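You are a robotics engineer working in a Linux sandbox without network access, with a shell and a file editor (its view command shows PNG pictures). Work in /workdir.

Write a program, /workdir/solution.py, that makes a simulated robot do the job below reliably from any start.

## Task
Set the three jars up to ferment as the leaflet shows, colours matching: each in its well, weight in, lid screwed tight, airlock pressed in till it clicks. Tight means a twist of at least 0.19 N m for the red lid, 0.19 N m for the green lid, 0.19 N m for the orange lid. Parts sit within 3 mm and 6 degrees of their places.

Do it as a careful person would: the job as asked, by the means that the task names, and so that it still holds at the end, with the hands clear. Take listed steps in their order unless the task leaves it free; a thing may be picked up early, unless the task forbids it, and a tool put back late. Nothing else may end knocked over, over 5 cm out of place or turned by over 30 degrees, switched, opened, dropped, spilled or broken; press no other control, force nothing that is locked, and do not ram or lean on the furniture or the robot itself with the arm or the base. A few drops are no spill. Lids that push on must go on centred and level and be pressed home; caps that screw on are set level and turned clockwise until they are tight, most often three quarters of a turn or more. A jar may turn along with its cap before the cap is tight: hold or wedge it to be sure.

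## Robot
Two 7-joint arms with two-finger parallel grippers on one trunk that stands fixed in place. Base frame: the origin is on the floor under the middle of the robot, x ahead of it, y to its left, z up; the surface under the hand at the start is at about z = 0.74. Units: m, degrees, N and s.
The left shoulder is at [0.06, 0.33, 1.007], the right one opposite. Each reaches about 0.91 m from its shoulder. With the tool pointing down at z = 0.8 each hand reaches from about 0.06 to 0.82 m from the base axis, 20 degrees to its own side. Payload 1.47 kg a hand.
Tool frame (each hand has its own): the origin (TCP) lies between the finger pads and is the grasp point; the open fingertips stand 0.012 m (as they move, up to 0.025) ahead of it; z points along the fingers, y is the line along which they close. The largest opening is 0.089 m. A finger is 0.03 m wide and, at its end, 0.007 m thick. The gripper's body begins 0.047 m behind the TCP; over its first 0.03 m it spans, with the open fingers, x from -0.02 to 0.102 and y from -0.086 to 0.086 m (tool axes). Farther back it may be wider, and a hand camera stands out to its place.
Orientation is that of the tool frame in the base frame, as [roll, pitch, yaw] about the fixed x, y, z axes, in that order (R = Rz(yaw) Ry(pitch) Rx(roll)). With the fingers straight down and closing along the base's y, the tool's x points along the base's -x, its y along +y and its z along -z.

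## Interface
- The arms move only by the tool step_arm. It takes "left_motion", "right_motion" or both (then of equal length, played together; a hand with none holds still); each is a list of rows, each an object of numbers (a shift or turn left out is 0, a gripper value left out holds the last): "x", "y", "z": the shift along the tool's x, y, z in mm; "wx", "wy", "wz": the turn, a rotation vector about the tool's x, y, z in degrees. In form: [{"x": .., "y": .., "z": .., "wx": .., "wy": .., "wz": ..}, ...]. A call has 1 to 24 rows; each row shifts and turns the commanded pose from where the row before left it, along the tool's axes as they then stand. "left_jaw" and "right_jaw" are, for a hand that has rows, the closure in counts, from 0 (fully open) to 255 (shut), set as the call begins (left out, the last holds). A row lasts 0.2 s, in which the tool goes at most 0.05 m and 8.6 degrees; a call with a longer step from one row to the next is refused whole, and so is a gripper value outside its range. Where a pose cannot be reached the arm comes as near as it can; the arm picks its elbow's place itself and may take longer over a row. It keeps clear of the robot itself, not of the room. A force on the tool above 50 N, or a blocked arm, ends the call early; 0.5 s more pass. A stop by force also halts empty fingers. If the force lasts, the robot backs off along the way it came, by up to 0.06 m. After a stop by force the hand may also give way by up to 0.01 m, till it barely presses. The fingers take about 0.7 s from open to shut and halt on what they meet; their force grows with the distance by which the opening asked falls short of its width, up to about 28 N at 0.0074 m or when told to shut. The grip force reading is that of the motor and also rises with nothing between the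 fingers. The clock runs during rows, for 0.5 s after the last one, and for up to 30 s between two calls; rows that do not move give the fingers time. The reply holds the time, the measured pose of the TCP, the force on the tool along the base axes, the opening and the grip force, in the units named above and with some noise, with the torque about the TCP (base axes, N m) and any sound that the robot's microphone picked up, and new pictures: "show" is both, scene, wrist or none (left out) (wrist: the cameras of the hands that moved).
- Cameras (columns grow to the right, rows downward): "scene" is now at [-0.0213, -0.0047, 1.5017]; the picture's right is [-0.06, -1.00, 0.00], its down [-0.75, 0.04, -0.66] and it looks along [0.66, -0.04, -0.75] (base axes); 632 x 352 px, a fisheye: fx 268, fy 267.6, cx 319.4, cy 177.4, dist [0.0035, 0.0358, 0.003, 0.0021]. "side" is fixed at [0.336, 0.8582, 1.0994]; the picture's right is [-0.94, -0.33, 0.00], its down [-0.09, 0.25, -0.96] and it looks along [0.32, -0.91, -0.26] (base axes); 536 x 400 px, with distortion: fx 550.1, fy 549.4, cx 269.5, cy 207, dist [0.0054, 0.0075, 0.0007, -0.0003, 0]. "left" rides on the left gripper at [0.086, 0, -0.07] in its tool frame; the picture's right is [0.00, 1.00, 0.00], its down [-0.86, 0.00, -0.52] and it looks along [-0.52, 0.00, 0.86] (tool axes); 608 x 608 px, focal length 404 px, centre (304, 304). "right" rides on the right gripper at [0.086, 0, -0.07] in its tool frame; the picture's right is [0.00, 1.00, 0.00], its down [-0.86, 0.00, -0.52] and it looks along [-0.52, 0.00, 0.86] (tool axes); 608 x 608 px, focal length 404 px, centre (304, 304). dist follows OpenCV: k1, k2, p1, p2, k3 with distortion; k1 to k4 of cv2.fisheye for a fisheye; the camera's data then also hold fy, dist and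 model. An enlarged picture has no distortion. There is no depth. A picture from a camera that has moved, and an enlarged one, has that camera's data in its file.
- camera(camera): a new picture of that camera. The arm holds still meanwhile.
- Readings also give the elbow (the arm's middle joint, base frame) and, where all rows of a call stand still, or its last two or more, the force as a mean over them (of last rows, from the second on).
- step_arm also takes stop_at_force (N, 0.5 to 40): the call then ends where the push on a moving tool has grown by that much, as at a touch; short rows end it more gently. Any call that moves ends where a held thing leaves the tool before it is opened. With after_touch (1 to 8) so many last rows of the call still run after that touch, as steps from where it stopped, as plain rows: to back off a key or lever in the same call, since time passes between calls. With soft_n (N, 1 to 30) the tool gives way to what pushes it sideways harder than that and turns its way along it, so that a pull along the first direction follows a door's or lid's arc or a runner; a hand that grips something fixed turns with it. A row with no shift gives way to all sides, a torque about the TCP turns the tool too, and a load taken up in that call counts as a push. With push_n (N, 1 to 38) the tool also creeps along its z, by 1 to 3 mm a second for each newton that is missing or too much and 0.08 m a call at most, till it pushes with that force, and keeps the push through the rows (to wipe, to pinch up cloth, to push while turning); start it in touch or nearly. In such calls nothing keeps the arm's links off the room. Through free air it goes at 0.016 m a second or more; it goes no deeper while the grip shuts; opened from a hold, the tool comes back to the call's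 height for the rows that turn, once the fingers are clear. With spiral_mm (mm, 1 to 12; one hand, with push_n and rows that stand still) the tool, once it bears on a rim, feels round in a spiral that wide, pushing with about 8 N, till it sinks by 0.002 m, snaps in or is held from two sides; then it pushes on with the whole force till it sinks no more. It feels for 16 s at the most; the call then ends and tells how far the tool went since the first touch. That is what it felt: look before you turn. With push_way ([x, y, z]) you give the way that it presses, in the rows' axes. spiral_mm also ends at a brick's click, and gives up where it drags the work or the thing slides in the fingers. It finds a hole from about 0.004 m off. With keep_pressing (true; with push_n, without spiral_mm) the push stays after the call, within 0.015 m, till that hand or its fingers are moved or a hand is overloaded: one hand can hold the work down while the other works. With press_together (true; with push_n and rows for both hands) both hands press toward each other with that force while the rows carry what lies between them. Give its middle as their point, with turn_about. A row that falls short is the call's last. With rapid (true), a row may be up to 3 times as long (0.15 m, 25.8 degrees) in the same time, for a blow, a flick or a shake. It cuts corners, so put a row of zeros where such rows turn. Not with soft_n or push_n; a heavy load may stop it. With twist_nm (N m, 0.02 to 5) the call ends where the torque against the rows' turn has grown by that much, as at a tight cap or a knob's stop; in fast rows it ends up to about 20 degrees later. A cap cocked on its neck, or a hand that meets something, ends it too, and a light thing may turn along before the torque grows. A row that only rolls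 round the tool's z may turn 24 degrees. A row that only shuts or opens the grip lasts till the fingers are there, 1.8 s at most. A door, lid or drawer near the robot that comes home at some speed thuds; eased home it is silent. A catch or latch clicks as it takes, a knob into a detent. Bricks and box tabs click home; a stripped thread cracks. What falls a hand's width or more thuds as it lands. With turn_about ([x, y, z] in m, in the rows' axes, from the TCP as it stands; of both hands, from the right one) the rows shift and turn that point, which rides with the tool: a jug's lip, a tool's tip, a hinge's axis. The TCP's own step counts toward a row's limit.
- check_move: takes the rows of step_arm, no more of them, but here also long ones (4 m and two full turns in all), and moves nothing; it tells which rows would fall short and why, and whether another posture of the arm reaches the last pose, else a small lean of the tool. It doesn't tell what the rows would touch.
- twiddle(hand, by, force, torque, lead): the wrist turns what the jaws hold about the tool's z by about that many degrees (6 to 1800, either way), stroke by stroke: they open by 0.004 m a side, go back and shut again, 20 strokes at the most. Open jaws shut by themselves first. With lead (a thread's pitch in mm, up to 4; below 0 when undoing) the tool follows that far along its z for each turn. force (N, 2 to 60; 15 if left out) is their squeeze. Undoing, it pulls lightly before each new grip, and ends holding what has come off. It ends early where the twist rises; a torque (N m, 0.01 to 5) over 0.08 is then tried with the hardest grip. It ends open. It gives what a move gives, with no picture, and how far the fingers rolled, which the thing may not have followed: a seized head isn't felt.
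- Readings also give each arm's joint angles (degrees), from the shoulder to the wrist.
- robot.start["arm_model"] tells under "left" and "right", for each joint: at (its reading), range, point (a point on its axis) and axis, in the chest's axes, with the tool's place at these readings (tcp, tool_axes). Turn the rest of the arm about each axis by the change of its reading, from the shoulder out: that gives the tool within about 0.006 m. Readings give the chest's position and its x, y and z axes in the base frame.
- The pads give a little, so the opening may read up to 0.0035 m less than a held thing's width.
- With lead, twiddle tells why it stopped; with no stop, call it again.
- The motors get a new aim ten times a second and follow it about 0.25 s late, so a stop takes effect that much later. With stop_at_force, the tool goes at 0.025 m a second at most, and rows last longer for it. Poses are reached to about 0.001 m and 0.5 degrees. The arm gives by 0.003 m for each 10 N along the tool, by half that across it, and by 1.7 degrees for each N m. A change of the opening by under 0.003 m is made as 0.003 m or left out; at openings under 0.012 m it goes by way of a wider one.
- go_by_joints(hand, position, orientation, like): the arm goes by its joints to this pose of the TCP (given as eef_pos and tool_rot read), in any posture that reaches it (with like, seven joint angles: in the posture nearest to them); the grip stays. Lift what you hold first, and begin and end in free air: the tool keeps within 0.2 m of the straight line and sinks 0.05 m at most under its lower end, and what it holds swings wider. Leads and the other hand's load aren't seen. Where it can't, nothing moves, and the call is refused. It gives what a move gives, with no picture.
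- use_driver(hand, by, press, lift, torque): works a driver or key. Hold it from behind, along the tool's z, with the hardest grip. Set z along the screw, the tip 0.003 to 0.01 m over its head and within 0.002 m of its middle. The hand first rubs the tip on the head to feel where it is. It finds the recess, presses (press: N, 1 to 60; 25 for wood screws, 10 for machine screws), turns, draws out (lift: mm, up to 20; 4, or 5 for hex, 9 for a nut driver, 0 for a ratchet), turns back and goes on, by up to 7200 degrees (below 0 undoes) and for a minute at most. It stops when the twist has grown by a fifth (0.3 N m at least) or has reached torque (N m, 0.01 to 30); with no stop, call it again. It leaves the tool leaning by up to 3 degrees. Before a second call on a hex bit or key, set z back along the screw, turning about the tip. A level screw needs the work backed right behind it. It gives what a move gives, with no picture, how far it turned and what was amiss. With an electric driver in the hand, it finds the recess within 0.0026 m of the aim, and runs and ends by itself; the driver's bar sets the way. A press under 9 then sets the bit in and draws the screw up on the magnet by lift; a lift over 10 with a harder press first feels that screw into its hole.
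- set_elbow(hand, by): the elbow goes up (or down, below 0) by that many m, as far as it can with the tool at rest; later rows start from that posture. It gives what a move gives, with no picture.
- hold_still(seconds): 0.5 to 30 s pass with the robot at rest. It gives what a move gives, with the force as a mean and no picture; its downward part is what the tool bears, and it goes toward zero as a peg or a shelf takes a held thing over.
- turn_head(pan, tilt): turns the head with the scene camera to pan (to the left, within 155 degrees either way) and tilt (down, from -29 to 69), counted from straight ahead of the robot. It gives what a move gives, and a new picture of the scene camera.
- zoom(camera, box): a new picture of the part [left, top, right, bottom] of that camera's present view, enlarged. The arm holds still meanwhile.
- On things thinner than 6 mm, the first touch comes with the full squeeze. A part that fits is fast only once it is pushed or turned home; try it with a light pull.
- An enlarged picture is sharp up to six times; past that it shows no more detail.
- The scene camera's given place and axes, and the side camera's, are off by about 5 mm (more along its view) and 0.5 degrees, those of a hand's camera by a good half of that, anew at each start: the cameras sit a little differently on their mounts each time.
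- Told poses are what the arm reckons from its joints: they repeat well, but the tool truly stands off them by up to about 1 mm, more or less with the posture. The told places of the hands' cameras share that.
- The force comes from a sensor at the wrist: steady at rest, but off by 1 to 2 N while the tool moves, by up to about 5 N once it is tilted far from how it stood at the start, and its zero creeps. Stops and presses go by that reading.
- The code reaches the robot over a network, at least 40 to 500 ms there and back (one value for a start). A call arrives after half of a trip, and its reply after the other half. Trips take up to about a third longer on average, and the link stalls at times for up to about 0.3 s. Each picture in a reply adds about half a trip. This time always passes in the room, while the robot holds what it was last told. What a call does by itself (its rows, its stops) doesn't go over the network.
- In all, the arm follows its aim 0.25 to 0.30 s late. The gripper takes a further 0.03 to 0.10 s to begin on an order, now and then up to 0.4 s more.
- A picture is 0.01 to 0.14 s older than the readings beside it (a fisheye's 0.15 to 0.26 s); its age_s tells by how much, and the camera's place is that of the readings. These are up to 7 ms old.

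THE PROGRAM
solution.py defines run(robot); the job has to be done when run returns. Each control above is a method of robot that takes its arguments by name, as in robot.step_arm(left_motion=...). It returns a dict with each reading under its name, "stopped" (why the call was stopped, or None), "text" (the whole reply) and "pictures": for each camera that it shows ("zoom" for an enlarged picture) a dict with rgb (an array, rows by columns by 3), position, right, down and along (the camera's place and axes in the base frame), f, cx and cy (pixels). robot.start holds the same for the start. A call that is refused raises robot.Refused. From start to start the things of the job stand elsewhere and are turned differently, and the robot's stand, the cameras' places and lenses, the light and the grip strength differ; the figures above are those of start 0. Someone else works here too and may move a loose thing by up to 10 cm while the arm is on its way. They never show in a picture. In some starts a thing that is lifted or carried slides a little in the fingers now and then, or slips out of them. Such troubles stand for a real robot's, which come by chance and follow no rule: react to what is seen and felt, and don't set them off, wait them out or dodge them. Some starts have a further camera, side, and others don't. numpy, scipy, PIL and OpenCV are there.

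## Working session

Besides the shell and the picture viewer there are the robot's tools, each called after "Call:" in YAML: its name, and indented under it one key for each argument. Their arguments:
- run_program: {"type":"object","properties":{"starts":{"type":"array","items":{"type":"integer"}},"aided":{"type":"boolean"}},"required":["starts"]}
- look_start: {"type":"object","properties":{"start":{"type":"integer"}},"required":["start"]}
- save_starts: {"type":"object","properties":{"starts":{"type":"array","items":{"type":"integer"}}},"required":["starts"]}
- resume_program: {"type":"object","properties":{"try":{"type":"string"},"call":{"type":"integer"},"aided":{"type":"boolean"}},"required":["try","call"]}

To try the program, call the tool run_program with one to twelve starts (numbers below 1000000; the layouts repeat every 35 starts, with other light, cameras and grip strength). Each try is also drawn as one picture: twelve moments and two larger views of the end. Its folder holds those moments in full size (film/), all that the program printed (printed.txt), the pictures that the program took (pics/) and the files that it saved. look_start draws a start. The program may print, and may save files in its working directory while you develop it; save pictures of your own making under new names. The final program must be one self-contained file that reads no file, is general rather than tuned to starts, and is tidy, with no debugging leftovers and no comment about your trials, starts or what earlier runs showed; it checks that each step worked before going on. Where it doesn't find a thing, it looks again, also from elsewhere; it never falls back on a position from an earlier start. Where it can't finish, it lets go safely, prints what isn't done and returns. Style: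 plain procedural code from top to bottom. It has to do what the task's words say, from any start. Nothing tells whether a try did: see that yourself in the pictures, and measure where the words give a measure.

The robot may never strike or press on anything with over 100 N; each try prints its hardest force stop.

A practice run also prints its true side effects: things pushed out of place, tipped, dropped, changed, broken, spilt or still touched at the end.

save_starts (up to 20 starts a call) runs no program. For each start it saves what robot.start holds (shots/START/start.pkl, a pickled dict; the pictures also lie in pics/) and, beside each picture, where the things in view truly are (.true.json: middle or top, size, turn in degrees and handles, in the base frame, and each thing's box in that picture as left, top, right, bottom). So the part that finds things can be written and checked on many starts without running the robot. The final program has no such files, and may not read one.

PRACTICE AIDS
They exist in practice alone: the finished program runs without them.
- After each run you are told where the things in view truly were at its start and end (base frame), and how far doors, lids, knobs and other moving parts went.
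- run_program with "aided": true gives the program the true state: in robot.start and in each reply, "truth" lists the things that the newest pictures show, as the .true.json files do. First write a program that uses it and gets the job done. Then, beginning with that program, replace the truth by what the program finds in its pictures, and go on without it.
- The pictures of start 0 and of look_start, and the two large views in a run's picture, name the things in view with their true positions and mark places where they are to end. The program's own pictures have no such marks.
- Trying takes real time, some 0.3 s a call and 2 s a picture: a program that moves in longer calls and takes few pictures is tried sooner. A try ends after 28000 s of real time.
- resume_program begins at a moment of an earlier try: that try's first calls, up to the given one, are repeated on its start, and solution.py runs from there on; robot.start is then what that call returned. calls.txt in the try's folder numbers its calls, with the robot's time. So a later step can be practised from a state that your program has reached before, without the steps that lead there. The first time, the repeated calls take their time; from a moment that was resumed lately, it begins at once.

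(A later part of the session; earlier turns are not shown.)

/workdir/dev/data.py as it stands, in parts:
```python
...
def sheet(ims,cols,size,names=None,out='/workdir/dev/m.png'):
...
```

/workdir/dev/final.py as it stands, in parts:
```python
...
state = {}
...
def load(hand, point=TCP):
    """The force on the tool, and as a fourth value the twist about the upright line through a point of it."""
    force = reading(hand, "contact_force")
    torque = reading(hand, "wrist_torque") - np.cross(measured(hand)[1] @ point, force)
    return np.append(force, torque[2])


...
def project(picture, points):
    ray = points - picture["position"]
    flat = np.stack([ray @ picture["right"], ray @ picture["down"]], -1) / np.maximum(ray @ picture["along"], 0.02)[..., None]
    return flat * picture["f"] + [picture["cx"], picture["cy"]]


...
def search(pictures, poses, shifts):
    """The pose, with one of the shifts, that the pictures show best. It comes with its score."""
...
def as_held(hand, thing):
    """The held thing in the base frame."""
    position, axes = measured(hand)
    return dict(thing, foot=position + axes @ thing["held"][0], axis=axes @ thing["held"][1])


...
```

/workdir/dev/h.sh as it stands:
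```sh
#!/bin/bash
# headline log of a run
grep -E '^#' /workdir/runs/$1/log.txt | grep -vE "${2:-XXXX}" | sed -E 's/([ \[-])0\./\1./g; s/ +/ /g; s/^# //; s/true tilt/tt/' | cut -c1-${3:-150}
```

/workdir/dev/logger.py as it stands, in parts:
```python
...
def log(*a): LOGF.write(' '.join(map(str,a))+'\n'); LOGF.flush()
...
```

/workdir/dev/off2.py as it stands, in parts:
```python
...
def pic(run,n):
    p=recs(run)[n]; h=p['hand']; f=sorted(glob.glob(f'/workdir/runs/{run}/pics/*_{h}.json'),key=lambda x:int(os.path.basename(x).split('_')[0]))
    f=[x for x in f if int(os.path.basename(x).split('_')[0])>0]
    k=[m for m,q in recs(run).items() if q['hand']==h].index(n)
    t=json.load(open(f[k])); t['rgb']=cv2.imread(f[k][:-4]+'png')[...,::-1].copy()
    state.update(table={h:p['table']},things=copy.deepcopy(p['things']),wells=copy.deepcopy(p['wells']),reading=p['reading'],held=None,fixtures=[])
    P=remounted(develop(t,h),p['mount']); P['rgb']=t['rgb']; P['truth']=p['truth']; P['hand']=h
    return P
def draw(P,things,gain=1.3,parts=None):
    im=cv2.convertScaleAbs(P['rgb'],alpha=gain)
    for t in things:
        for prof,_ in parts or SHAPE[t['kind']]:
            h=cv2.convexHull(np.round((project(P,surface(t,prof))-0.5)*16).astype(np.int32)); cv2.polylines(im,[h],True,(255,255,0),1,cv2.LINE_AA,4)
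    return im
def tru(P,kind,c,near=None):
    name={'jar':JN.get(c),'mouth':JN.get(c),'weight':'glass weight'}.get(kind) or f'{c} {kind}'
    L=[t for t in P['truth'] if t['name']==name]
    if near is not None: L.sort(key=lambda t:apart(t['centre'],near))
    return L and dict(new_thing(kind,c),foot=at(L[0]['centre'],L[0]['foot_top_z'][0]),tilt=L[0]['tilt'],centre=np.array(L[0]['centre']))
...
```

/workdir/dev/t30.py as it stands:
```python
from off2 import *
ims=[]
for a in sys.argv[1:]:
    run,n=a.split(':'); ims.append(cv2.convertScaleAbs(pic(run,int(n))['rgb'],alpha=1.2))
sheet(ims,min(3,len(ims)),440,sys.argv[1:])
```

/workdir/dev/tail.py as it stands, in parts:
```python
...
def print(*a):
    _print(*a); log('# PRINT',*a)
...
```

```bash
cd /workdir/dev; cat > t42.py <<'E'
from off2 import *
ims=[]
for a in sys.argv[1:]:
    run,n,kind,c=a.split(':'); P=pic(run,int(n)); t=state['things'][kind,c]; e=as_held(P['hand'],t); T=tru(P,kind,c,e['foot'])
    ims.append(draw(P,[T] if T['tilt']<3 else [],1.2))
sheet(ims,min(3,len(ims)),500,sys.argv[1:])
E
python3 t42.py 026_start35:41:jar:orange 026_start43:35:jar:orange 026_start43:37:jar:orange 026_start49:38:jar:orange 027_start53:40:jar:orange 034_start76:66:jar:green
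```

```text
(no output)
```

View /workdir/dev/m.png

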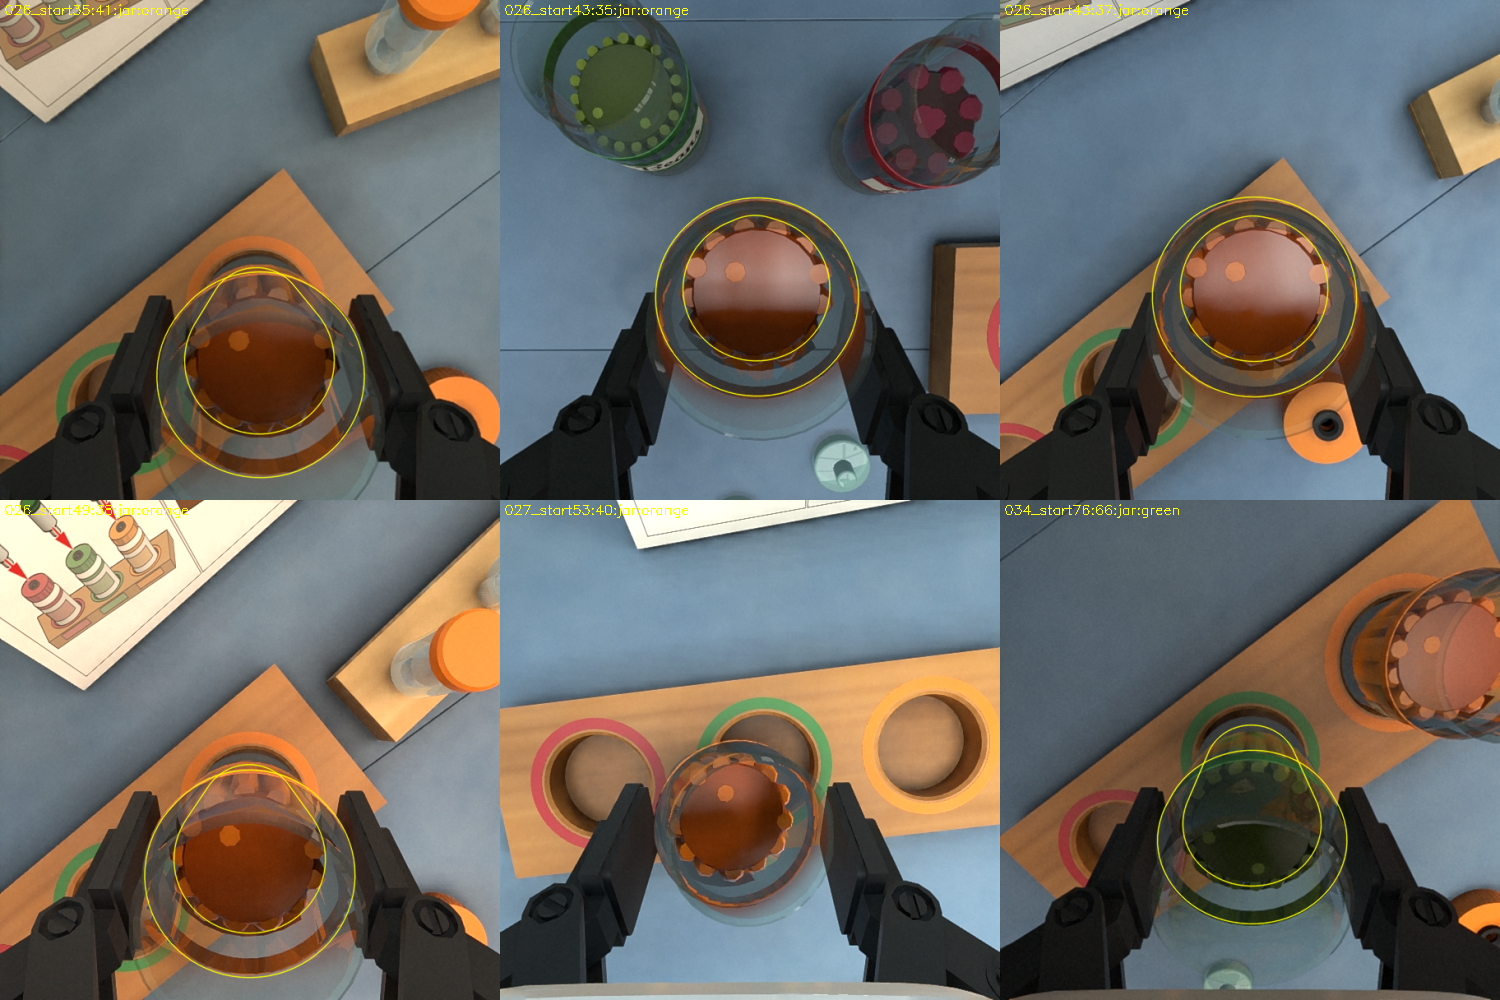

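```bash
cd /workdir/dev; cat > t41.py <<'E'
import pickle,numpy as np,sys
np.set_printoptions(precision=1,suppress=True)
R=pickle.load(open('cand.pkl','rb'))
def fmt(c): return f"[err {c['err']} t {c['terr']:.0f} sc {c['score'] or 0:.2f} su {c['support'] or 0:.2f} sh {c['shift']:.1f} tu {c['turn']:.0f}]"
def merit(c,kind):
    slid=c['shift']>2 or c['turn']>4
    doubt=0.15 if kind=='airlock' else 0.06*(c['turn']<=4 or 1)
    return c['support']-0.04*slid-doubt*c['turns']-0.1*max(0,abs(c['side'])-2)
for kind in ('jar','weight','lid','airlock'):
    S=[r for r in R if r['kind']==kind]
    if not S: continue
    bad=0; E=[]; fp=0
    for r in S:
        b=max(r['C'],key=lambda c:merit(c,kind)); slid=np.linalg.norm(r['e']['err'])>3.5 or abs(r['e']['terr'])>5
        if merit(b,kind)<0.4: b=r['e']
        wrong=np.linalg.norm(b['err'])>3.5 or abs(b['terr'])>5; E.append([*b['err'],b['terr']])
        bad+=wrong; fp+=wrong and not slid
        if (wrong) or (slid and '-v' in sys.argv):
            o=min(r['C'],key=lambda c:np.linalg.norm(c['err'])+abs(c['terr'])/2)
            print(' ','BAD' if wrong else 'ok ',r['run'],r['n'],r['colour'],'SLID' if slid else '',fmt(b),'stay %.2f %.2f'%(r['C'][0]['score'],r['C'][0]['support']),'| closest '+fmt(o) if wrong else '')
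    print(kind,len(S),'bad',bad,'false',fp,'median abs',np.median(np.abs(E),0),'95%',np.percentile(np.abs(E),95,axis=0))
E
python3 t41.py | cut -c1-230
```

```text
  BAD 026_start43 37 orange SLID [err [-18.5  13.1   0.6] t -1 sc 0.80 su 0.58 sh 0.0 tu 0] stay 0.18 0.00 | closest [err [ 2.6 -1.8  2.2] t -1 sc 0.36 su 0.09 sh 25.9 tu 0]
  BAD 026_start43 45 orange SLID [err [-17.9  12.6  -0.5] t -1 sc 0.80 su 0.58 sh 0.0 tu 0] stay 0.18 0.00 | closest [err [ 0.6 -2.4  2.6] t 2 sc 0.47 su 0.10 sh 23.0 tu 3]
  BAD 026_start43 72 orange SLID [err [-18.7  12.9   0.4] t -1 sc 0.80 su 0.58 sh 0.0 tu 0] stay 0.16 0.00 | closest [err [ 0.3 -1.9  2.3] t -1 sc 0.44 su 0.11 sh 24.2 tu 0]
  BAD 026_start43 113 orange SLID [err [-17.6  13.4   0.1] t 0 sc 0.80 su 0.58 sh 0.0 tu 0] stay 0.14 0.00 | closest [err [ 4.1 -3.1  3.1] t 0 sc 0.33 su 0.07 sh 27.4 tu 0]
  BAD 027_start35 42 orange SLID [err [ 1.8 -1.3  2.8] t 4 sc 0.77 su 0.59 sh 0.0 tu 0] stay 0.45 0.23 | closest [err [ 3.5 -2.2  4.2] t 4 sc 0.45 su 0.26 sh 2.3 tu 0]
  BAD 027_start53 40 orange SLID [err [ 0.3 -5.9 25.2] t -16 sc 0.74 su 0.59 sh 0.0 tu 0] stay 0.31 0.10 | closest [err [ 1.4 -8.1  1.7] t 8 sc 0.33 su 0.10 sh 23.7 tu 23]
  BAD 031_start80 44 orange SLID [err [ 2.  -6.9 25.5] t -15 sc 0.80 su 0.78 sh 0.0 tu 0] stay 0.37 0.12 | closest [err [-1.4 -5.8 -1.2] t -5 sc 0.51 su 0.22 sh 27.3 tu 10]
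  BAD 034_start79 39 orange  [err [3.1 0.4 2.4] t 6 sc 0.58 su 0.50 sh 5.5 tu 6] stay 0.60 0.39 | closest [err [ 0.5  0.4 -0.8] t 0 sc 0.60 su 0.39 sh 1.0 tu 0]
jar 95 bad 8 false 1 median abs [0.6 0.5 0.6 0.2] 95% [2.4 6.2 1.9 1. ]
  BAD 027_start40 268 green SLID [err [-1.7 -1.  -0.3] t -6 sc 0.70 su 0.56 sh 6.9 tu 10] stay 0.67 0.42 | closest [err [-1.7 -1.  -0.2] t -6 sc 0.70 su 0.54 sh 6.9 tu 10]
  BAD 027_start40 285 green SLID [err [-1.9 -0.8  0.1] t -6 sc 0.70 su 0.53 sh 6.8 tu 9] stay 0.68 0.36 | closest [err [-1.9 -0.8  0.1] t -6 sc 0.70 su 0.53 sh 6.8 tu 9]
  BAD 027_start40 306 green SLID [err [-2.5 -1.4  0.3] t -14 sc 0.68 su 0.49 sh 7.9 tu 0] stay 0.68 0.49 | closest [err [-0.5 -0.6 -0.2] t -1 sc 0.70 su 0.46 sh 8.3 tu 13]
weight 113 bad 3 false 0 median abs [0.6 0.5 0.4 0.1] 95% [1.5 1.5 1.2 1. ]
lid 107 bad 0 false 0 median abs [0.4 0.5 0.4 0.1] 95% [1.1 1.5 1.1 0.7]
  BAD 021_start39 532 orange  [err [-1.7 -1.9 -4.2] t -1 sc 0.36 su 0.47 sh 2.6 tu 0] stay 0.36 0.47 | closest [err [-1.7 -1.8 -4.1] t -1 sc 0.35 su 0.43 sh 2.5 tu 0]
airlock 180 bad 1 false 1 median abs [0.6 0.6 0.4 0.7] 95% [1.5 1.9 1.  1. ]
```

```bash
cd /workdir; ls runs | tr '\n' ' '; ls runs/035_start155; cat runs/035_start155/printed.txt | head -40; cat dev/adopt.py dev/mkres.py dev/e15.py dev/e17.py dev/drops.py
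```

```text
002_start0 003_start0 004_start0 005_start0 006_start0 007_start0 008_start0 008_start11 008_start3 009_start0 009_start3 009_start6 009_start9 010_start0 010_start13 010_start6 011_start0 011_start16 011_start6 012_start1 012_start2 012_start4 012_start7 013_start0 013_start2 013_start5 014_start2 015_start0 015_start10 015_start16 015_start17 015_start5 015_start9 016_start0 017_start17 018_start0 019_start0 020_start0 021_start36 021_start38 021_start39 021_start41 021_start42 021_start43 021_start46 021_start47 024_start47 025_start47 026_start12 026_start35 026_start40 026_start43 026_start48 026_start49 026_start50 026_start53 026_start77 026_start89 027_start12 027_start35 027_start40 027_start43 027_start48 027_start49 027_start50 027_start53 027_start77 027_start89 028_start89 029_start48 030_start77 031_start71 031_start72 031_start73 031_start74 031_start76 031_start79 031_start80 031_start81 031_start86 031_start87 032_start71 033_start71 034_start105 034_start110 034_start113 034_start117 034_start124 034_start71 034_start76 034_start79 034_start86 034_start87 035_start114 035_start141 035_start142 035_start143 035_start146 035_start148 035_start150 035_start151 035_start155 035_start158 035_start159 035_start87 036_start158 calls.txt
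film
film.png
log.txt
pics
pics.pkl
printed.txt
solution.py
The red weight: it slipped out of the fingers.
The red weight: the fingers met something.
The red weight: the fingers met something.
The red weight: the fingers met something.
The red weight: the fingers met something.
The red weight: the fingers met something.
The red weight: the fingers met something.
The red weight: the fingers met something.
The red weight: the fingers met something.
The red weight: the fingers met something.
Stopping: the red weight could not be placed.
Not done: the red weight is not in its jar; the green weight is not in its jar; the orange weight is not in its jar; the red lid is not screwed tight; the green lid is not screwed tight; the orange lid is not screwed tight; the red airlock is not pressed in; the green airlock is not pressed in; the orange airlock is not pressed in.
calls 265 t 470.2 real 604 cpu 33

def adopt(robot,hand):
    state.update(robot=robot, reading=robot.start, hand=hand, held=None, clicks=0, top=RIM + 0.008, table={}, fixtures=[],things={},wells={})
    state["head shift"], state["mount"] = np.zeros(3), {h: np.zeros(6) for h in SIDE}
    for h in SIDE:
        p,a=measured(h); r=reading(h,'tool_rot')
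        state[h]=dict(position=p,axes=attitude(r[2],-r[1]),heading=r[2],lean=-r[1])
# mkres.py RUN PICCALL [stop-after kind] -> res.py : restores the program's knowledge at that picture
import sys,pickle,base64
run,n=sys.argv[1],int(sys.argv[2])
P=pickle.load(open(f'/workdir/runs/{run}/pics.pkl','rb')); p=[q for q in P if q['n']<=n][-1]
S=dict(things=p['things'],wells=p['wells'],mount={q['hand']:q['mount'] for q in P if q['n']<=n},table={q['hand']:q['table'] for q in P})
S['mount']={q['hand']:q['mount'] for q in P}
S['fixtures']=p.get('fixtures') or [(t['foot'][0],t['foot'][1],0.045,0.768) for t in P[9]['things'].values() if t['kind']=='airlock']
if 'top' in p: S['top']=p['top']
open('res.py','w').write(f'''
import base64
def restore(robot,hand):
    adopt(robot,hand); state.update(pickle.loads(base64.b64decode("{base64.b64encode(pickle.dumps(S)).decode()}")))
def go_on(*names):
    for kind,colours,is_done,work,_ in STEPS:
        for c in colours:
            t=state['things'][kind,c]
            if not t['placed'] and (not names or f'{{c}} {{kind}}' in names): complete(t,is_done,work)
''')
def _run(robot):
    restore(robot,'right')
    for t in state['things'].values(): t['tried']=[]
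    go_on(WHAT); withdraw()
def _run(robot):
    restore(robot,'right'); lid=state['things']['lid','orange']; state['held']=lid
    goal=np.array([0.7009,-0.1522,0.8655]); foot=lid['held'][0]; s=place_of('right',foot)
    for k in range(1,9):
        move('right',s+(goal-s)*k/8,point=foot,step=0.014)
        P=photograph('right'); logtruth('carrot','orange lid')

# ---- development only: lets parts fall, to test the recovery
PLAN={}
def plan(robot,tumble=('weight','lid'),mid=('airlock','airlock'),jar=0.5):
    global RNG
    RNG=np.random.default_rng(int(abs(np.sum(robot.start['left_joint angles'])*1000+robot.start['pictures']['left']['rgb'].sum()))%2**31)
    for k in tumble: PLAN[k,COLOURS[RNG.integers(3)]]='tumble'
    for k in mid+(('jar',) if RNG.random()<jar else ()): PLAN[k,COLOURS[RNG.integers(3)]]='mid'
    log('# PLAN',PLAN)
_travel=travel
def travel(hand,goal,heading,lean,height,point=TCP,**o):
    t=state['held']; how=t and PLAN.pop((t['kind'],t['colour']),None)
    if not how: return _travel(hand,goal,heading,lean,height,point,**o)
    a=state[hand]; p=place_of(hand,point)
    if how=='mid':
        d=goal-p; L=np.linalg.norm(d); s=RNG.uniform(0.1,0.9)*max(0.0,1-0.05/L)
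        move(hand,p+s*d,a['heading']+s*(heading-a['heading']),a['lean']+s*(lean-a['lean']),point,**o)
        move(hand,p+s*d+min(0.05,L)*d/L,point=point,gap=min(FULL_GAP,t['grip']['width']+0.02),free=False,**o)
    else:
        move(hand,p+0.02*UP,point=point)
        try: move(hand,p+0.02*UP,a['heading'],-35 if RNG.random()<0.3 else 60,point)
        except Trouble: pass
        call('step_arm',**{f'{hand}_motion':[{'wy':float(RNG.choice([-8,8]))}]*2+[{'z':0.0}],f'{hand}_jaw':int(255*(1-(t['grip']['width']+0.025)/FULL_GAP))})
        follow_reading(hand,1.0); state[hand]['lean']=-float(reading(hand,'tool_rot')[1])
    log('# FORCED DROP',how,t['colour'],t['kind'])
    raise Trouble('it slipped out of the fingers')
_run0=_run
def _run(robot):
    plan(robot); _run0(robot)
```

```bash
cd /workdir/dev; ./h.sh 035_start155 'survey|refind' 170 | sed -n 18,60p; grep -n -B6 -A8 'left the tool' ../runs/035_start114/log.txt | cut -c1-220
```

```text
LOOK jar_is_set True green jar [ .7199 -.0496 .748 ] tilt .0 sc .77 sup .51 err [-.1 -1.6 . ] tt 0 z .748
LOOK jar_is_set False red
locate left True red jar [.8464 .229 .74 ] tilt .0 sc .76 sup .78 err [ .4 -1. -. ] tt 0 z .74
grip red jar left off 7 lean 25 cost 4 direct
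picked red jar [.8463 .2288 .74 ] tilt .0 sc .76 sup .78 err [ .3 -.2 -. ] tt 0 z .74
inspect [-33.4 .5 72.1] lean 25.1 best .60 err [ .4 -.2 -1. ] tt 0 z .79
inspect [-33.4 .5 72.1] lean 25.1 best .54 err [ .5 -.3 -.2] tt 0 z .791
press 7.0 clicks 0 [-1.6 . 7.9] 3 z .8274
LOOK jar_is_set True red jar [.7196 .0549 .748 ] tilt .0 sc .76 sup .78 err [-.4 -1.1 . ] tt 0 z .748
LOOK weight_is_in False red
locate left True red weight [.5031 .2981 .74 ] tilt .0 sc .88 sup 1.00 err [ .1 -.9 -. ] tt 0 z .74
grip red weight left off 4 lean 5 cost 0 direct
picked red weight [.5032 .2981 .74 ] tilt .0 sc .88 sup 1.00 err [ .2 -.9 -. ] tt 0 z .74
inspect [-3. .3 41.4] lean 5.0 best .76 err [-.8 -.3 -.5] tt 0 z .79
PRINT The red weight: it slipped out of the fingers.
RECOVER
LOOK weight_is_in False red
study red weight [.7122 .1358 .7623] tilt 116.0 sc .61 sup .76 err [ .2 -11.1 -5.5] tt 64 z .734 [-.0002 -.8987 -.4387]
locate left True red weight [.7122 .1358 .7623] tilt 116.0 sc .61 sup .76 err [ .2 -11.1 -5.5] tt 64 z .734
grip red weight left off -73 lean 50 cost 517 RELAY
PRINT The red weight: the fingers met something.
RECOVER
LOOK weight_is_in False red
study red weight [.712 .1357 .7623] tilt 115.8 sc .61 sup .82 err [ -. -11.2 -5.4] tt 64 z .734 [ .0025 -.9007 -.4345]
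locate left True red weight [.712 .1357 .7623] tilt 115.8 sc .61 sup .82 err [ -. -11.2 -5.4] tt 64 z .734
grip red weight left off -73 lean 50 cost 577 RELAY
PRINT The red weight: the fingers met something.
RECOVER
LOOK weight_is_in False red
study red weight [.7119 .1265 .758 ] tilt 64.1 sc .76 sup .72 err [-.1 -.6 -.2] tt 64 z .734 [-.0009 .8997 .4366]
locate left True red weight [.7119 .1265 .758 ] tilt 64.1 sc .76 sup .72 err [-.1 -.6 -.2] tt 64 z .734
grip red weight left off -73 lean 60 cost 325 RELAY
PRINT The red weight: the fingers met something.
RECOVER
LOOK weight_is_in False red
study red weight [.7118 .1355 .7623] tilt 116.0 sc .60 sup .74 err [ -.1 -11.4 -5.5] tt 64 z .734 [ .0016 -.8989 -.4382]
locate left True red weight [.7118 .1355 .7623] tilt 116.0 sc .60 sup .74 err [ -.1 -11.4 -5.5] tt 64 z .734
grip red weight left off 107 lean -30 cost 677 RELAY
PRINT The red weight: the fingers met something.
RECOVER
LOOK weight_is_in False red
study red weight [.7118 .1357 .7623] tilt 116.0 sc .61 sup .73 err [ -.2 -11.2 -5.5] tt 64 z .734 [-.0007 -.8988 -.4384]
locate left True red weight [.7118 .1357 .7623] tilt 116.0 sc .61 sup .73 err [ -.2 -11.2 -5.5] tt 64 z .734
124-81 159.6 l 0.8038 0.3093 0.8185 | -179.9 -14.8 0.0 F -0.3 -0.1 0.0 T 0.01 -0.05 0.0 g 0.0888 q -1 54 4 63 -5 46 4
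125-82 161.4 l 0.804 0.3087 0.8189 | -179.8 -14.9 0.0 F -0.9 0.4 1.8 T -0.01 -0.08 -0.01 g 0.0624 q 0 54 4 63 -5 46 4
126-# picked red jar [0.8038 0.3085 0.74  ] tilt 0.0 sc 0.77 sup 0.80 err [-0.2 -0.5  0. ] true tilt 0 z 0.74
127-83 163.9 l 0.8039 0.3088 0.869 | -180.0 -14.8 0.0 F -0.1 0.0 -4.3 T 0.0 -0.03 -0.01 g 0.0624 q -1 51 4 61 -5 52 4
128-  PIC 84 left
129-# inspect [-19.9   0.7  76.5] lean 14.9 best 0.58 err [ 0.3 -0.9 -0.1] true tilt 0 z 0.79
130:85 167.2 l 0.779 0.2258 0.8734 | -179.8 -15.5 -7.6 F 0.0 0.1 0.2 T 0.04 0.0 -0.01 g 0.0268 q 4 45 6 70 -6 48 4 stopped in row 8 (left hand): the held thing left the tool; the commanded pose is now the measured one
131-# PRINT The red jar: it slipped out of the fingers.
132-# RECOVER
133-86 168.6 l 0.7794 0.2283 0.8736 | -179.4 -15.5 -7.6 F 0.0 2.3 2.2 T 0.18 -0.12 0.0 g 0.0076 q 4 45 6 70 -7 48 4
134-87 170.1 l 0.7793 0.2274 0.8721 | -179.9 -15.5 -7.5 F -0.5 0.5 -0.4 T 0.0 -0.06 -0.01 g 0.012 q 3 45 6 70 -6 48 4
135-88 171.2 l 0.7795 0.2271 0.9055 | -180.0 -14.8 -7.0 F -0.2 0.0 -0.3 T 0.01 -0.03 -0.01 g 0.012 q 4 44 6 66 -6 53 4
136-89 173.7 l 0.6637 0.0813 0.9064 | -179.9 -11.8 -22.4 F -0.1 -0.3 -0.1 T 0.04 -0.02 0.0 g 0.012 q 12 30 12 89 -8 49 5
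137-  PIC 90 left
138-  refind red mouth [0.7468 0.0388 0.748 ] tilt 0.0 sc 0.10 sup 0.00 err [ -16.2 -190.2    8. ] true tilt 0 z 0.74
--
189-125 241.2 l 0.6683 0.1069 0.8321 | -179.9 -6.1 -22.7 F -0.3 0.5 -0.6 T -0.07 -0.06 -0.03 g 0.0136 q 13 38 8 87 -7 48 1
190-126 242.5 l 0.6667 0.1072 0.9075 | -179.9 -6.1 -22.6 F 0.2 -0.1 -0.4 T 0.01 0.02 -0.01 g 0.0136 q 13 33 9 83 -5 58 0
191-127 244.4 l 0.7242 0.0529 0.9073 | -179.9 -6.0 -22.6 F 0.1 0.6 -0.8 T -0.08 0.0 0.0 g 0.0136 q 18 53 8 48 -7 72 2
192-  PIC 128 left
193-# inspect [-1.6  0.8 41.8] lean 5.8 best 0.58 err [-0.5 -0.8 -0.4] true tilt 0 z 0.866
194-129 246.2 l 0.7248 0.053 0.9078 | 179.9 -5.7 -22.6 F 0.0 0.1 -0.2 T 0.0 0.0 -0.01 g 0.0136 q 18 54 8 46 -7 73 2
195:130 247.4 l 0.724 0.0528 0.8985 | 179.9 -5.6 -22.6 F -0.1 -0.2 -0.3 T 0.02 -0.02 0.0 g 0.0 q 18 54 8 47 -7 72 2 stopped in row 4 (left hand): the held thing left the tool; the commanded pose is now the measured one
196-# PRINT The red weight: it slipped out of the fingers.
197-# RECOVER
198-131 248.8 l 0.7243 0.0528 0.8988 | 179.9 -5.6 -22.6 F 0.0 0.5 0.0 T -0.07 0.0 -0.01 g 0.0 q 18 54 8 47 -7 72 2
199-132 250.5 l 0.7243 0.0528 0.8988 | 179.9 -5.6 -22.6 F -0.1 -0.1 0.1 T 0.01 -0.02 0.0 g 0.004 q 18 54 8 47 -7 72 2
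200-133 251.4 l 0.7244 0.053 0.9063 | 179.9 -5.6 -22.6 F 0.3 -0.1 0.0 T 0.03 0.04 -0.01 g 0.004 q 18 54 8 46 -7 73 2
201-134 252.5 l 0.6623 0.0785 0.9076 | -179.9 -12.2 -22.7 F -0.3 -0.1 -0.5 T 0.03 -0.06 0.0 g 0.004 q 14 30 9 90 -6 48 4
202-  PIC 135 left
203-  refind red mouth [0.7267 0.0513 0.7472] tilt 0.0 sc 0.68 sup 1.00 err [-0.3 -1.7 -0.8] true tilt 0 z 0.748
```

```bash
cd /workdir/dev; cat > t43.py <<'E'
import glob,re,os
for d in sorted(glob.glob('/workdir/runs/0*_start*')):
    f=d+'/log.txt'; r=os.path.basename(d)
    if not os.path.exists(f) or int(r[:3])<15: continue
    L=open(f).read().split('\n'); cur=None
    for i,l in enumerate(L):
        m=re.match(r'# picked (\w+ \w+)',l)
        if m: cur=m[1]; i0=i
        if l.startswith('# FORCED'): cur=None
        if cur and ('left the tool' in l or ('slipped out' in l)):
            mv=[x for x in L[i0:i+1] if re.match(r'\d+ [\d.]+ [lr] ',x)]
            t0=float([x for x in L[:i0] if re.match(r'\d+ [\d.]+ [lr] ',x)][-1].split()[1])
            ni=sum(x.startswith('# inspect') for x in L[i0:i+1])
            nxt=[x for x in L[i:] if x.startswith('# locate') or x.startswith('# LOOK') and 'True' in x][:1]
            print(r,cur,'dt %.1f'%(float(mv[-1].split()[1])-t0),'moves',len(mv),'insp',ni,mv[-1].split()[3:6],'|',re.sub(r'sc .*true','',nxt[0][2:])[:90] if nxt else '')
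            cur=None
E
python3 t43.py
```

```text
015_start0 red jar dt 2.7 moves 1 insp 0 ['0.8325', '0.2617', '0.8693'] | locate left True red jar [0.8425 0.2539 0.74  ] tilt 0.0  tilt 0 z 0.74
015_start10 red weight dt 5.9 moves 2 insp 1 ['0.6609', '0.1198', '0.8319'] | locate left True red weight [0.6468 0.1542 0.74  ] tilt 0.0  tilt 0 z 0.74
015_start10 orange weight dt 6.7 moves 2 insp 1 ['0.6356', '-0.1399', '0.8314'] | locate right True orange weight [ 0.6366 -0.1393  0.74  ] tilt 0.0  tilt 0 z 0.74
015_start10 red lid dt 6.9 moves 2 insp 1 ['0.5539', '-0.1706', '0.818'] | locate right True red lid [ 0.5436 -0.2584  0.74  ] tilt 0.0  tilt 0 z 0.74
015_start5 green weight dt 2.7 moves 1 insp 0 ['0.5624', '0.0884', '0.8278'] | locate right True green weight [0.5678 0.0797 0.74  ] tilt 0.0  tilt 0 z 0.74
021_start36 red weight dt 3.2 moves 1 insp 0 ['0.6607', '0.2491', '0.832'] | locate left True red weight [0.6612 0.2489 0.74  ] tilt 0.0  tilt 0 z 0.74
021_start46 red weight dt 5.2 moves 2 insp 1 ['0.63', '0.2222', '0.8307'] | locate left True red weight [0.6167 0.2595 0.74  ] tilt 0.0  tilt 0 z 0.74
021_start47 red weight dt 5.3 moves 2 insp 1 ['0.6538', '0.1659', '0.8309'] | locate left True red weight [0.651  0.1774 0.7615] tilt 170.7  tilt 180 z 0.74
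026_start12 red jar dt 5.8 moves 2 insp 1 ['0.8051', '0.19', '0.8705'] | locate left True red jar [0.881  0.2285 0.78  ] tilt 96.3  tilt 90 z 0.728
026_start50 red lid dt 9.7 moves 3 insp 1 ['0.5319', '-0.4072', '0.82'] | locate right True red lid [ 0.5909 -0.3645  0.7596] tilt 180.0  tilt 180 z 0.74
026_start77 green weight dt 4.5 moves 2 insp 1 ['0.5217', '0.1349', '0.8318'] | locate right True green weight [0.5001 0.0681 0.7602] tilt 139.0  tilt 139 z 0.729
027_start12 red jar dt 5.6 moves 2 insp 1 ['0.819', '0.2097', '0.8698'] | locate left True red jar [0.8665 0.2212 0.7691] tilt 89.4  tilt 90 z 0.728
027_start12 red weight dt 5.3 moves 2 insp 1 ['0.6526', '0.1682', '0.8316'] | locate left True red weight [0.6667 0.2128 0.74  ] tilt 0.0  tilt 0 z 0.74
027_start40 green weight dt 5.7 moves 2 insp 1 ['0.5205', '0.1001', '0.8301'] | locate right True green weight [0.5114 0.1102 0.74  ] tilt 0.0  tilt 22 z 0.738
027_start50 orange weight dt 2.8 moves 1 insp 0 ['0.4786', '0.1862', '0.8316'] | locate right True orange weight [0.5079 0.1579 0.74  ] tilt 0.0  tilt 0 z 0.74
027_start50 green lid dt 5.2 moves 2 insp 1 ['0.6093', '-0.3231', '0.8165'] | locate right True green lid [ 0.6102 -0.3486  0.74  ] tilt 0.0  tilt 0 z 0.74
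031_start74 red weight dt 2.8 moves 1 insp 0 ['0.5723', '0.2572', '0.8312'] | locate left True red weight [0.5886 0.2626 0.74  ] tilt 0.0  tilt 0 z 0.74
031_start81 red lid dt 5.3 moves 2 insp 1 ['0.5164', '-0.3005', '0.8178'] | locate right True red lid [ 0.5194 -0.3346  0.74  ] tilt 0.0  tilt 0 z 0.74
034_start117 green weight dt 6.6 moves 1 insp 0 ['0.5154', '0.2381', '0.8318'] | locate left True green weight [0.5162 0.24   0.74  ] tilt 0.0  tilt 0 z 0.74
034_start76 green weight dt 13.1 moves 4 insp 1 ['0.7203', '-0.0467', '0.9089'] | LOOK weight_is_in True green weight [ 0.7228 -0.0462  0.818 ] tilt 0.0  tilt 0 z 0.818
035_start114 red jar dt 5.8 moves 2 insp 1 ['0.779', '0.2258', '0.8734'] | locate left True red jar [0.7622 0.2279 0.74  ] tilt 0.0  tilt 0 z 0.74
035_start114 red weight dt 14.8 moves 6 insp 2 ['0.724', '0.0528', '0.8985'] | locate left False red weight [0.724  0.0528 0.74  ] tilt 0.0  tilt 139 z 0.804
035_start150 red lid dt 6.6 moves 2 insp 1 ['0.5357', '-0.2346', '0.8171'] | locate right True red lid [ 0.5356 -0.2949  0.74  ] tilt 0.0  tilt 0 z 0.74
035_start151 green weight dt 9.8 moves 2 insp 1 ['0.5901', '0.1743', '0.8309'] | locate left True green weight [0.5863 0.1187 0.762 ] tilt 180.0  tilt 180 z 0.74
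035_start155 red weight dt 10.0 moves 3 insp 1 ['0.7047', '0.1405', '0.9071'] | locate left True red weight [0.7122 0.1358 0.7623] tilt 116.0  tilt 64 z 0.734
035_start159 red weight dt 17.7 moves 6 insp 2 ['0.72', '0.0627', '0.8687'] | LOOK weight_is_in True red weight [0.7208 0.0607 0.818 ] tilt 0.0  tilt 0 z 0.818
```

```bash
cd /workdir/dev; python3 t30.py 035_start114:128 035_start114:135 035_start155:133 2>&1 | tail -3; grep -n PIC ../runs/035_start155/log.txt | sed -n 20,32p | tr '\n' ' '
```

```text
121:  PIC 84 left 125:  PIC 86 left 129:  PIC 88 left 134:  PIC 91 left 140:  PIC 96 left 143:  PIC 98 left 154:  PIC 107 left 159:  PIC 110 left 164:  PIC 112 left 169:  PIC 115 left 175:  PIC 120 left 185:  PIC 127 left 190:  PIC 129 left 
```

```bash
cd /workdir/dev; python3 - <<'E'
from off2 import *
ims=[]
for run,n in (('035_start114',135),('035_start155',127),('035_start155',129)):
    P=pic(run,n); T=[t for t in P['truth'] if t['name']=='glass weight' and t['tilt']>20][0]; print(T)
    c=project(P,np.array(T['centre'])).astype(int); im=cv2.convertScaleAbs(P['rgb'],alpha=1.3)
    im=cv2.copyMakeBorder(im,150,150,150,150,0)[c[1]:c[1]+300,c[0]:c[0]+300]; ims.append(cv2.resize(im,(600,600)))
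sheet(ims,3,520,['a','b','c'])
E
```

```text
{'name': 'glass weight', 'centre': [0.726, 0.054, 0.83], 'size': [0.042, 0.042, 0.022], 'yaw': 137.0, 'tilt': 139, 'foot_top_z': [0.804, 0.856]}
{'name': 'glass weight', 'centre': [0.712, 0.137, 0.763], 'size': [0.042, 0.042, 0.022], 'yaw': -128.0, 'tilt': 64, 'foot_top_z': [0.734, 0.791]}
{'name': 'glass weight', 'centre': [0.712, 0.137, 0.763], 'size': [0.042, 0.042, 0.022], 'yaw': -128.0, 'tilt': 64, 'foot_top_z': [0.734, 0.791]}
```

View /workdir/dev/m.png

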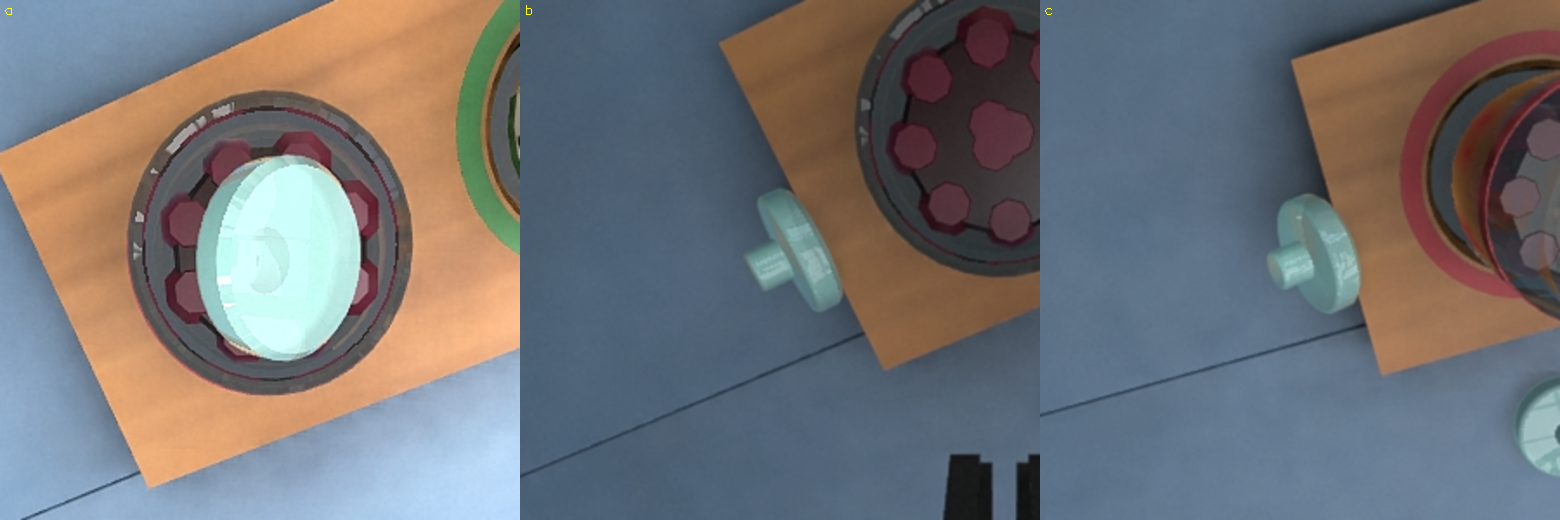

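```bash
cd /workdir/dev; cat > t44.py <<'E'
import glob,re,os
for d in sorted(glob.glob('/workdir/runs/0*_start*')):
    f=d+'/log.txt'; r=os.path.basename(d)
    if not os.path.exists(f) or int(r[:3])<31: continue
    L=[l for l in open(f).read().split('\n') if l.startswith('#')]
    for i,l in enumerate(L):
        m=re.match(r'# grip (\w+ \w+) (\w+) off (\S+) lean (\S+) cost (\d+) (\w+)',l)
        if m and i+1<len(L) and (int(m[5])>200 or not L[i+1].startswith('# picked')) and r!='035_start155':
            t=re.search(r'(\[.*?\]) tilt (\S+).*true tilt (\d+)',L[i-1])
            print(r,m[1],m[2],m[3],m[4],'cost',m[5],m[6],t.groups() if t else '', '->',L[i+1][2:9] if 'picked' in L[i+1] else L[i+1].split(':')[-1])
E
python3 t44.py | cut -c1-190
```

```text
031_start73 green jar left 6 15 cost 1 direct ('[0.6543 0.4248 0.74  ]', '0.0', '0') ->  it is no longer there.
031_start80 green airlock right -10 20 cost 333 RELAY ('[ 0.8067 -0.3085  0.7539]', '88.0', '89') -> picked 
031_start81 orange lid right -29 0 cost 3 direct ('[ 0.5536 -0.2047  0.74  ]', '0.0', '0') ->  it is no longer there.
031_start81 red airlock right 9 40 cost 256 RELAY ('[ 0.7902 -0.0735  0.7506]', '84.9', '88') -> picked 
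031_start86 orange lid right 112 15 cost 287 direct ('[ 0.6521 -0.2523  0.74  ]', '0.0', '0') -> picked 
031_start87 red jar left -89 40 cost 234 RELAY ('[0.6562 0.1855 0.773 ]', '91.0', '90') ->  the fingers met something.
031_start87 red jar right 49 40 cost 302 RELAY ('[0.6555 0.1853 0.7716]', '90.1', '90') -> picked 
031_start87 red lid right 10 -20 cost 147 RELAY ('[ 0.5237 -0.2863  0.76  ]', '180.0', '180') ->  it is no longer there.
034_start110 orange lid right -0 0 cost 0 direct ('[ 0.6038 -0.329   0.74  ]', '0.0', '0') ->  it is no longer there.
034_start117 red airlock right -61 40 cost 597 RELAY ('[ 0.7795 -0.3332  0.7539]', '88.0', '83') ->  the fingers met something.
034_start117 red airlock right -59 50 cost 587 RELAY ('[ 0.7807 -0.3332  0.7523]', '85.1', '83') ->  something is in the hand's way.
034_start117 red airlock right -3 30 cost 616 RELAY ('[ 0.7809 -0.333   0.7508]', '85.3', '83') ->  the fingers met something.
034_start117 red airlock right 119 -30 cost 644 RELAY ('[ 0.7803 -0.3328  0.7528]', '85.4', '83') ->  something is in the hand's way.
034_start117 red airlock right -59 50 cost 648 RELAY ('[ 0.7806 -0.3338  0.7482]', '81.4', '83') ->  something is in the hand's way.
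034_start117 red airlock right -2 30 cost 676 RELAY ('[ 0.7805 -0.3332  0.7508]', '85.3', '83') ->  the fingers met something.
034_start117 red airlock right -60 40 cost 657 RELAY ('[ 0.7793 -0.3333  0.7539]', '88.0', '84') ->  the fingers met something.
034_start71 red airlock right 78 30 cost 137 RELAY ('[ 0.6735 -0.28    0.7776]', '83.2', '76') ->  the fingers did not close on it.
034_start79 orange weight right 4 0 cost 0 direct ('[0.4875 0.0378 0.74  ]', '0.0', '0') ->  it is no longer there.
034_start86 red airlock right -13 40 cost 232 RELAY ('[ 0.8773 -0.182   0.7543]', '88.0', '88') -> picked 
035_start142 red lid right -3 21 cost 0 direct ('[ 0.559 -0.437  0.74 ]', '0.0', '0') ->  it is no longer there.
035_start159 green jar left -6 15 cost 1 direct ('[0.6318 0.3943 0.74  ]', '0.0', '0') ->  it is no longer there.
```

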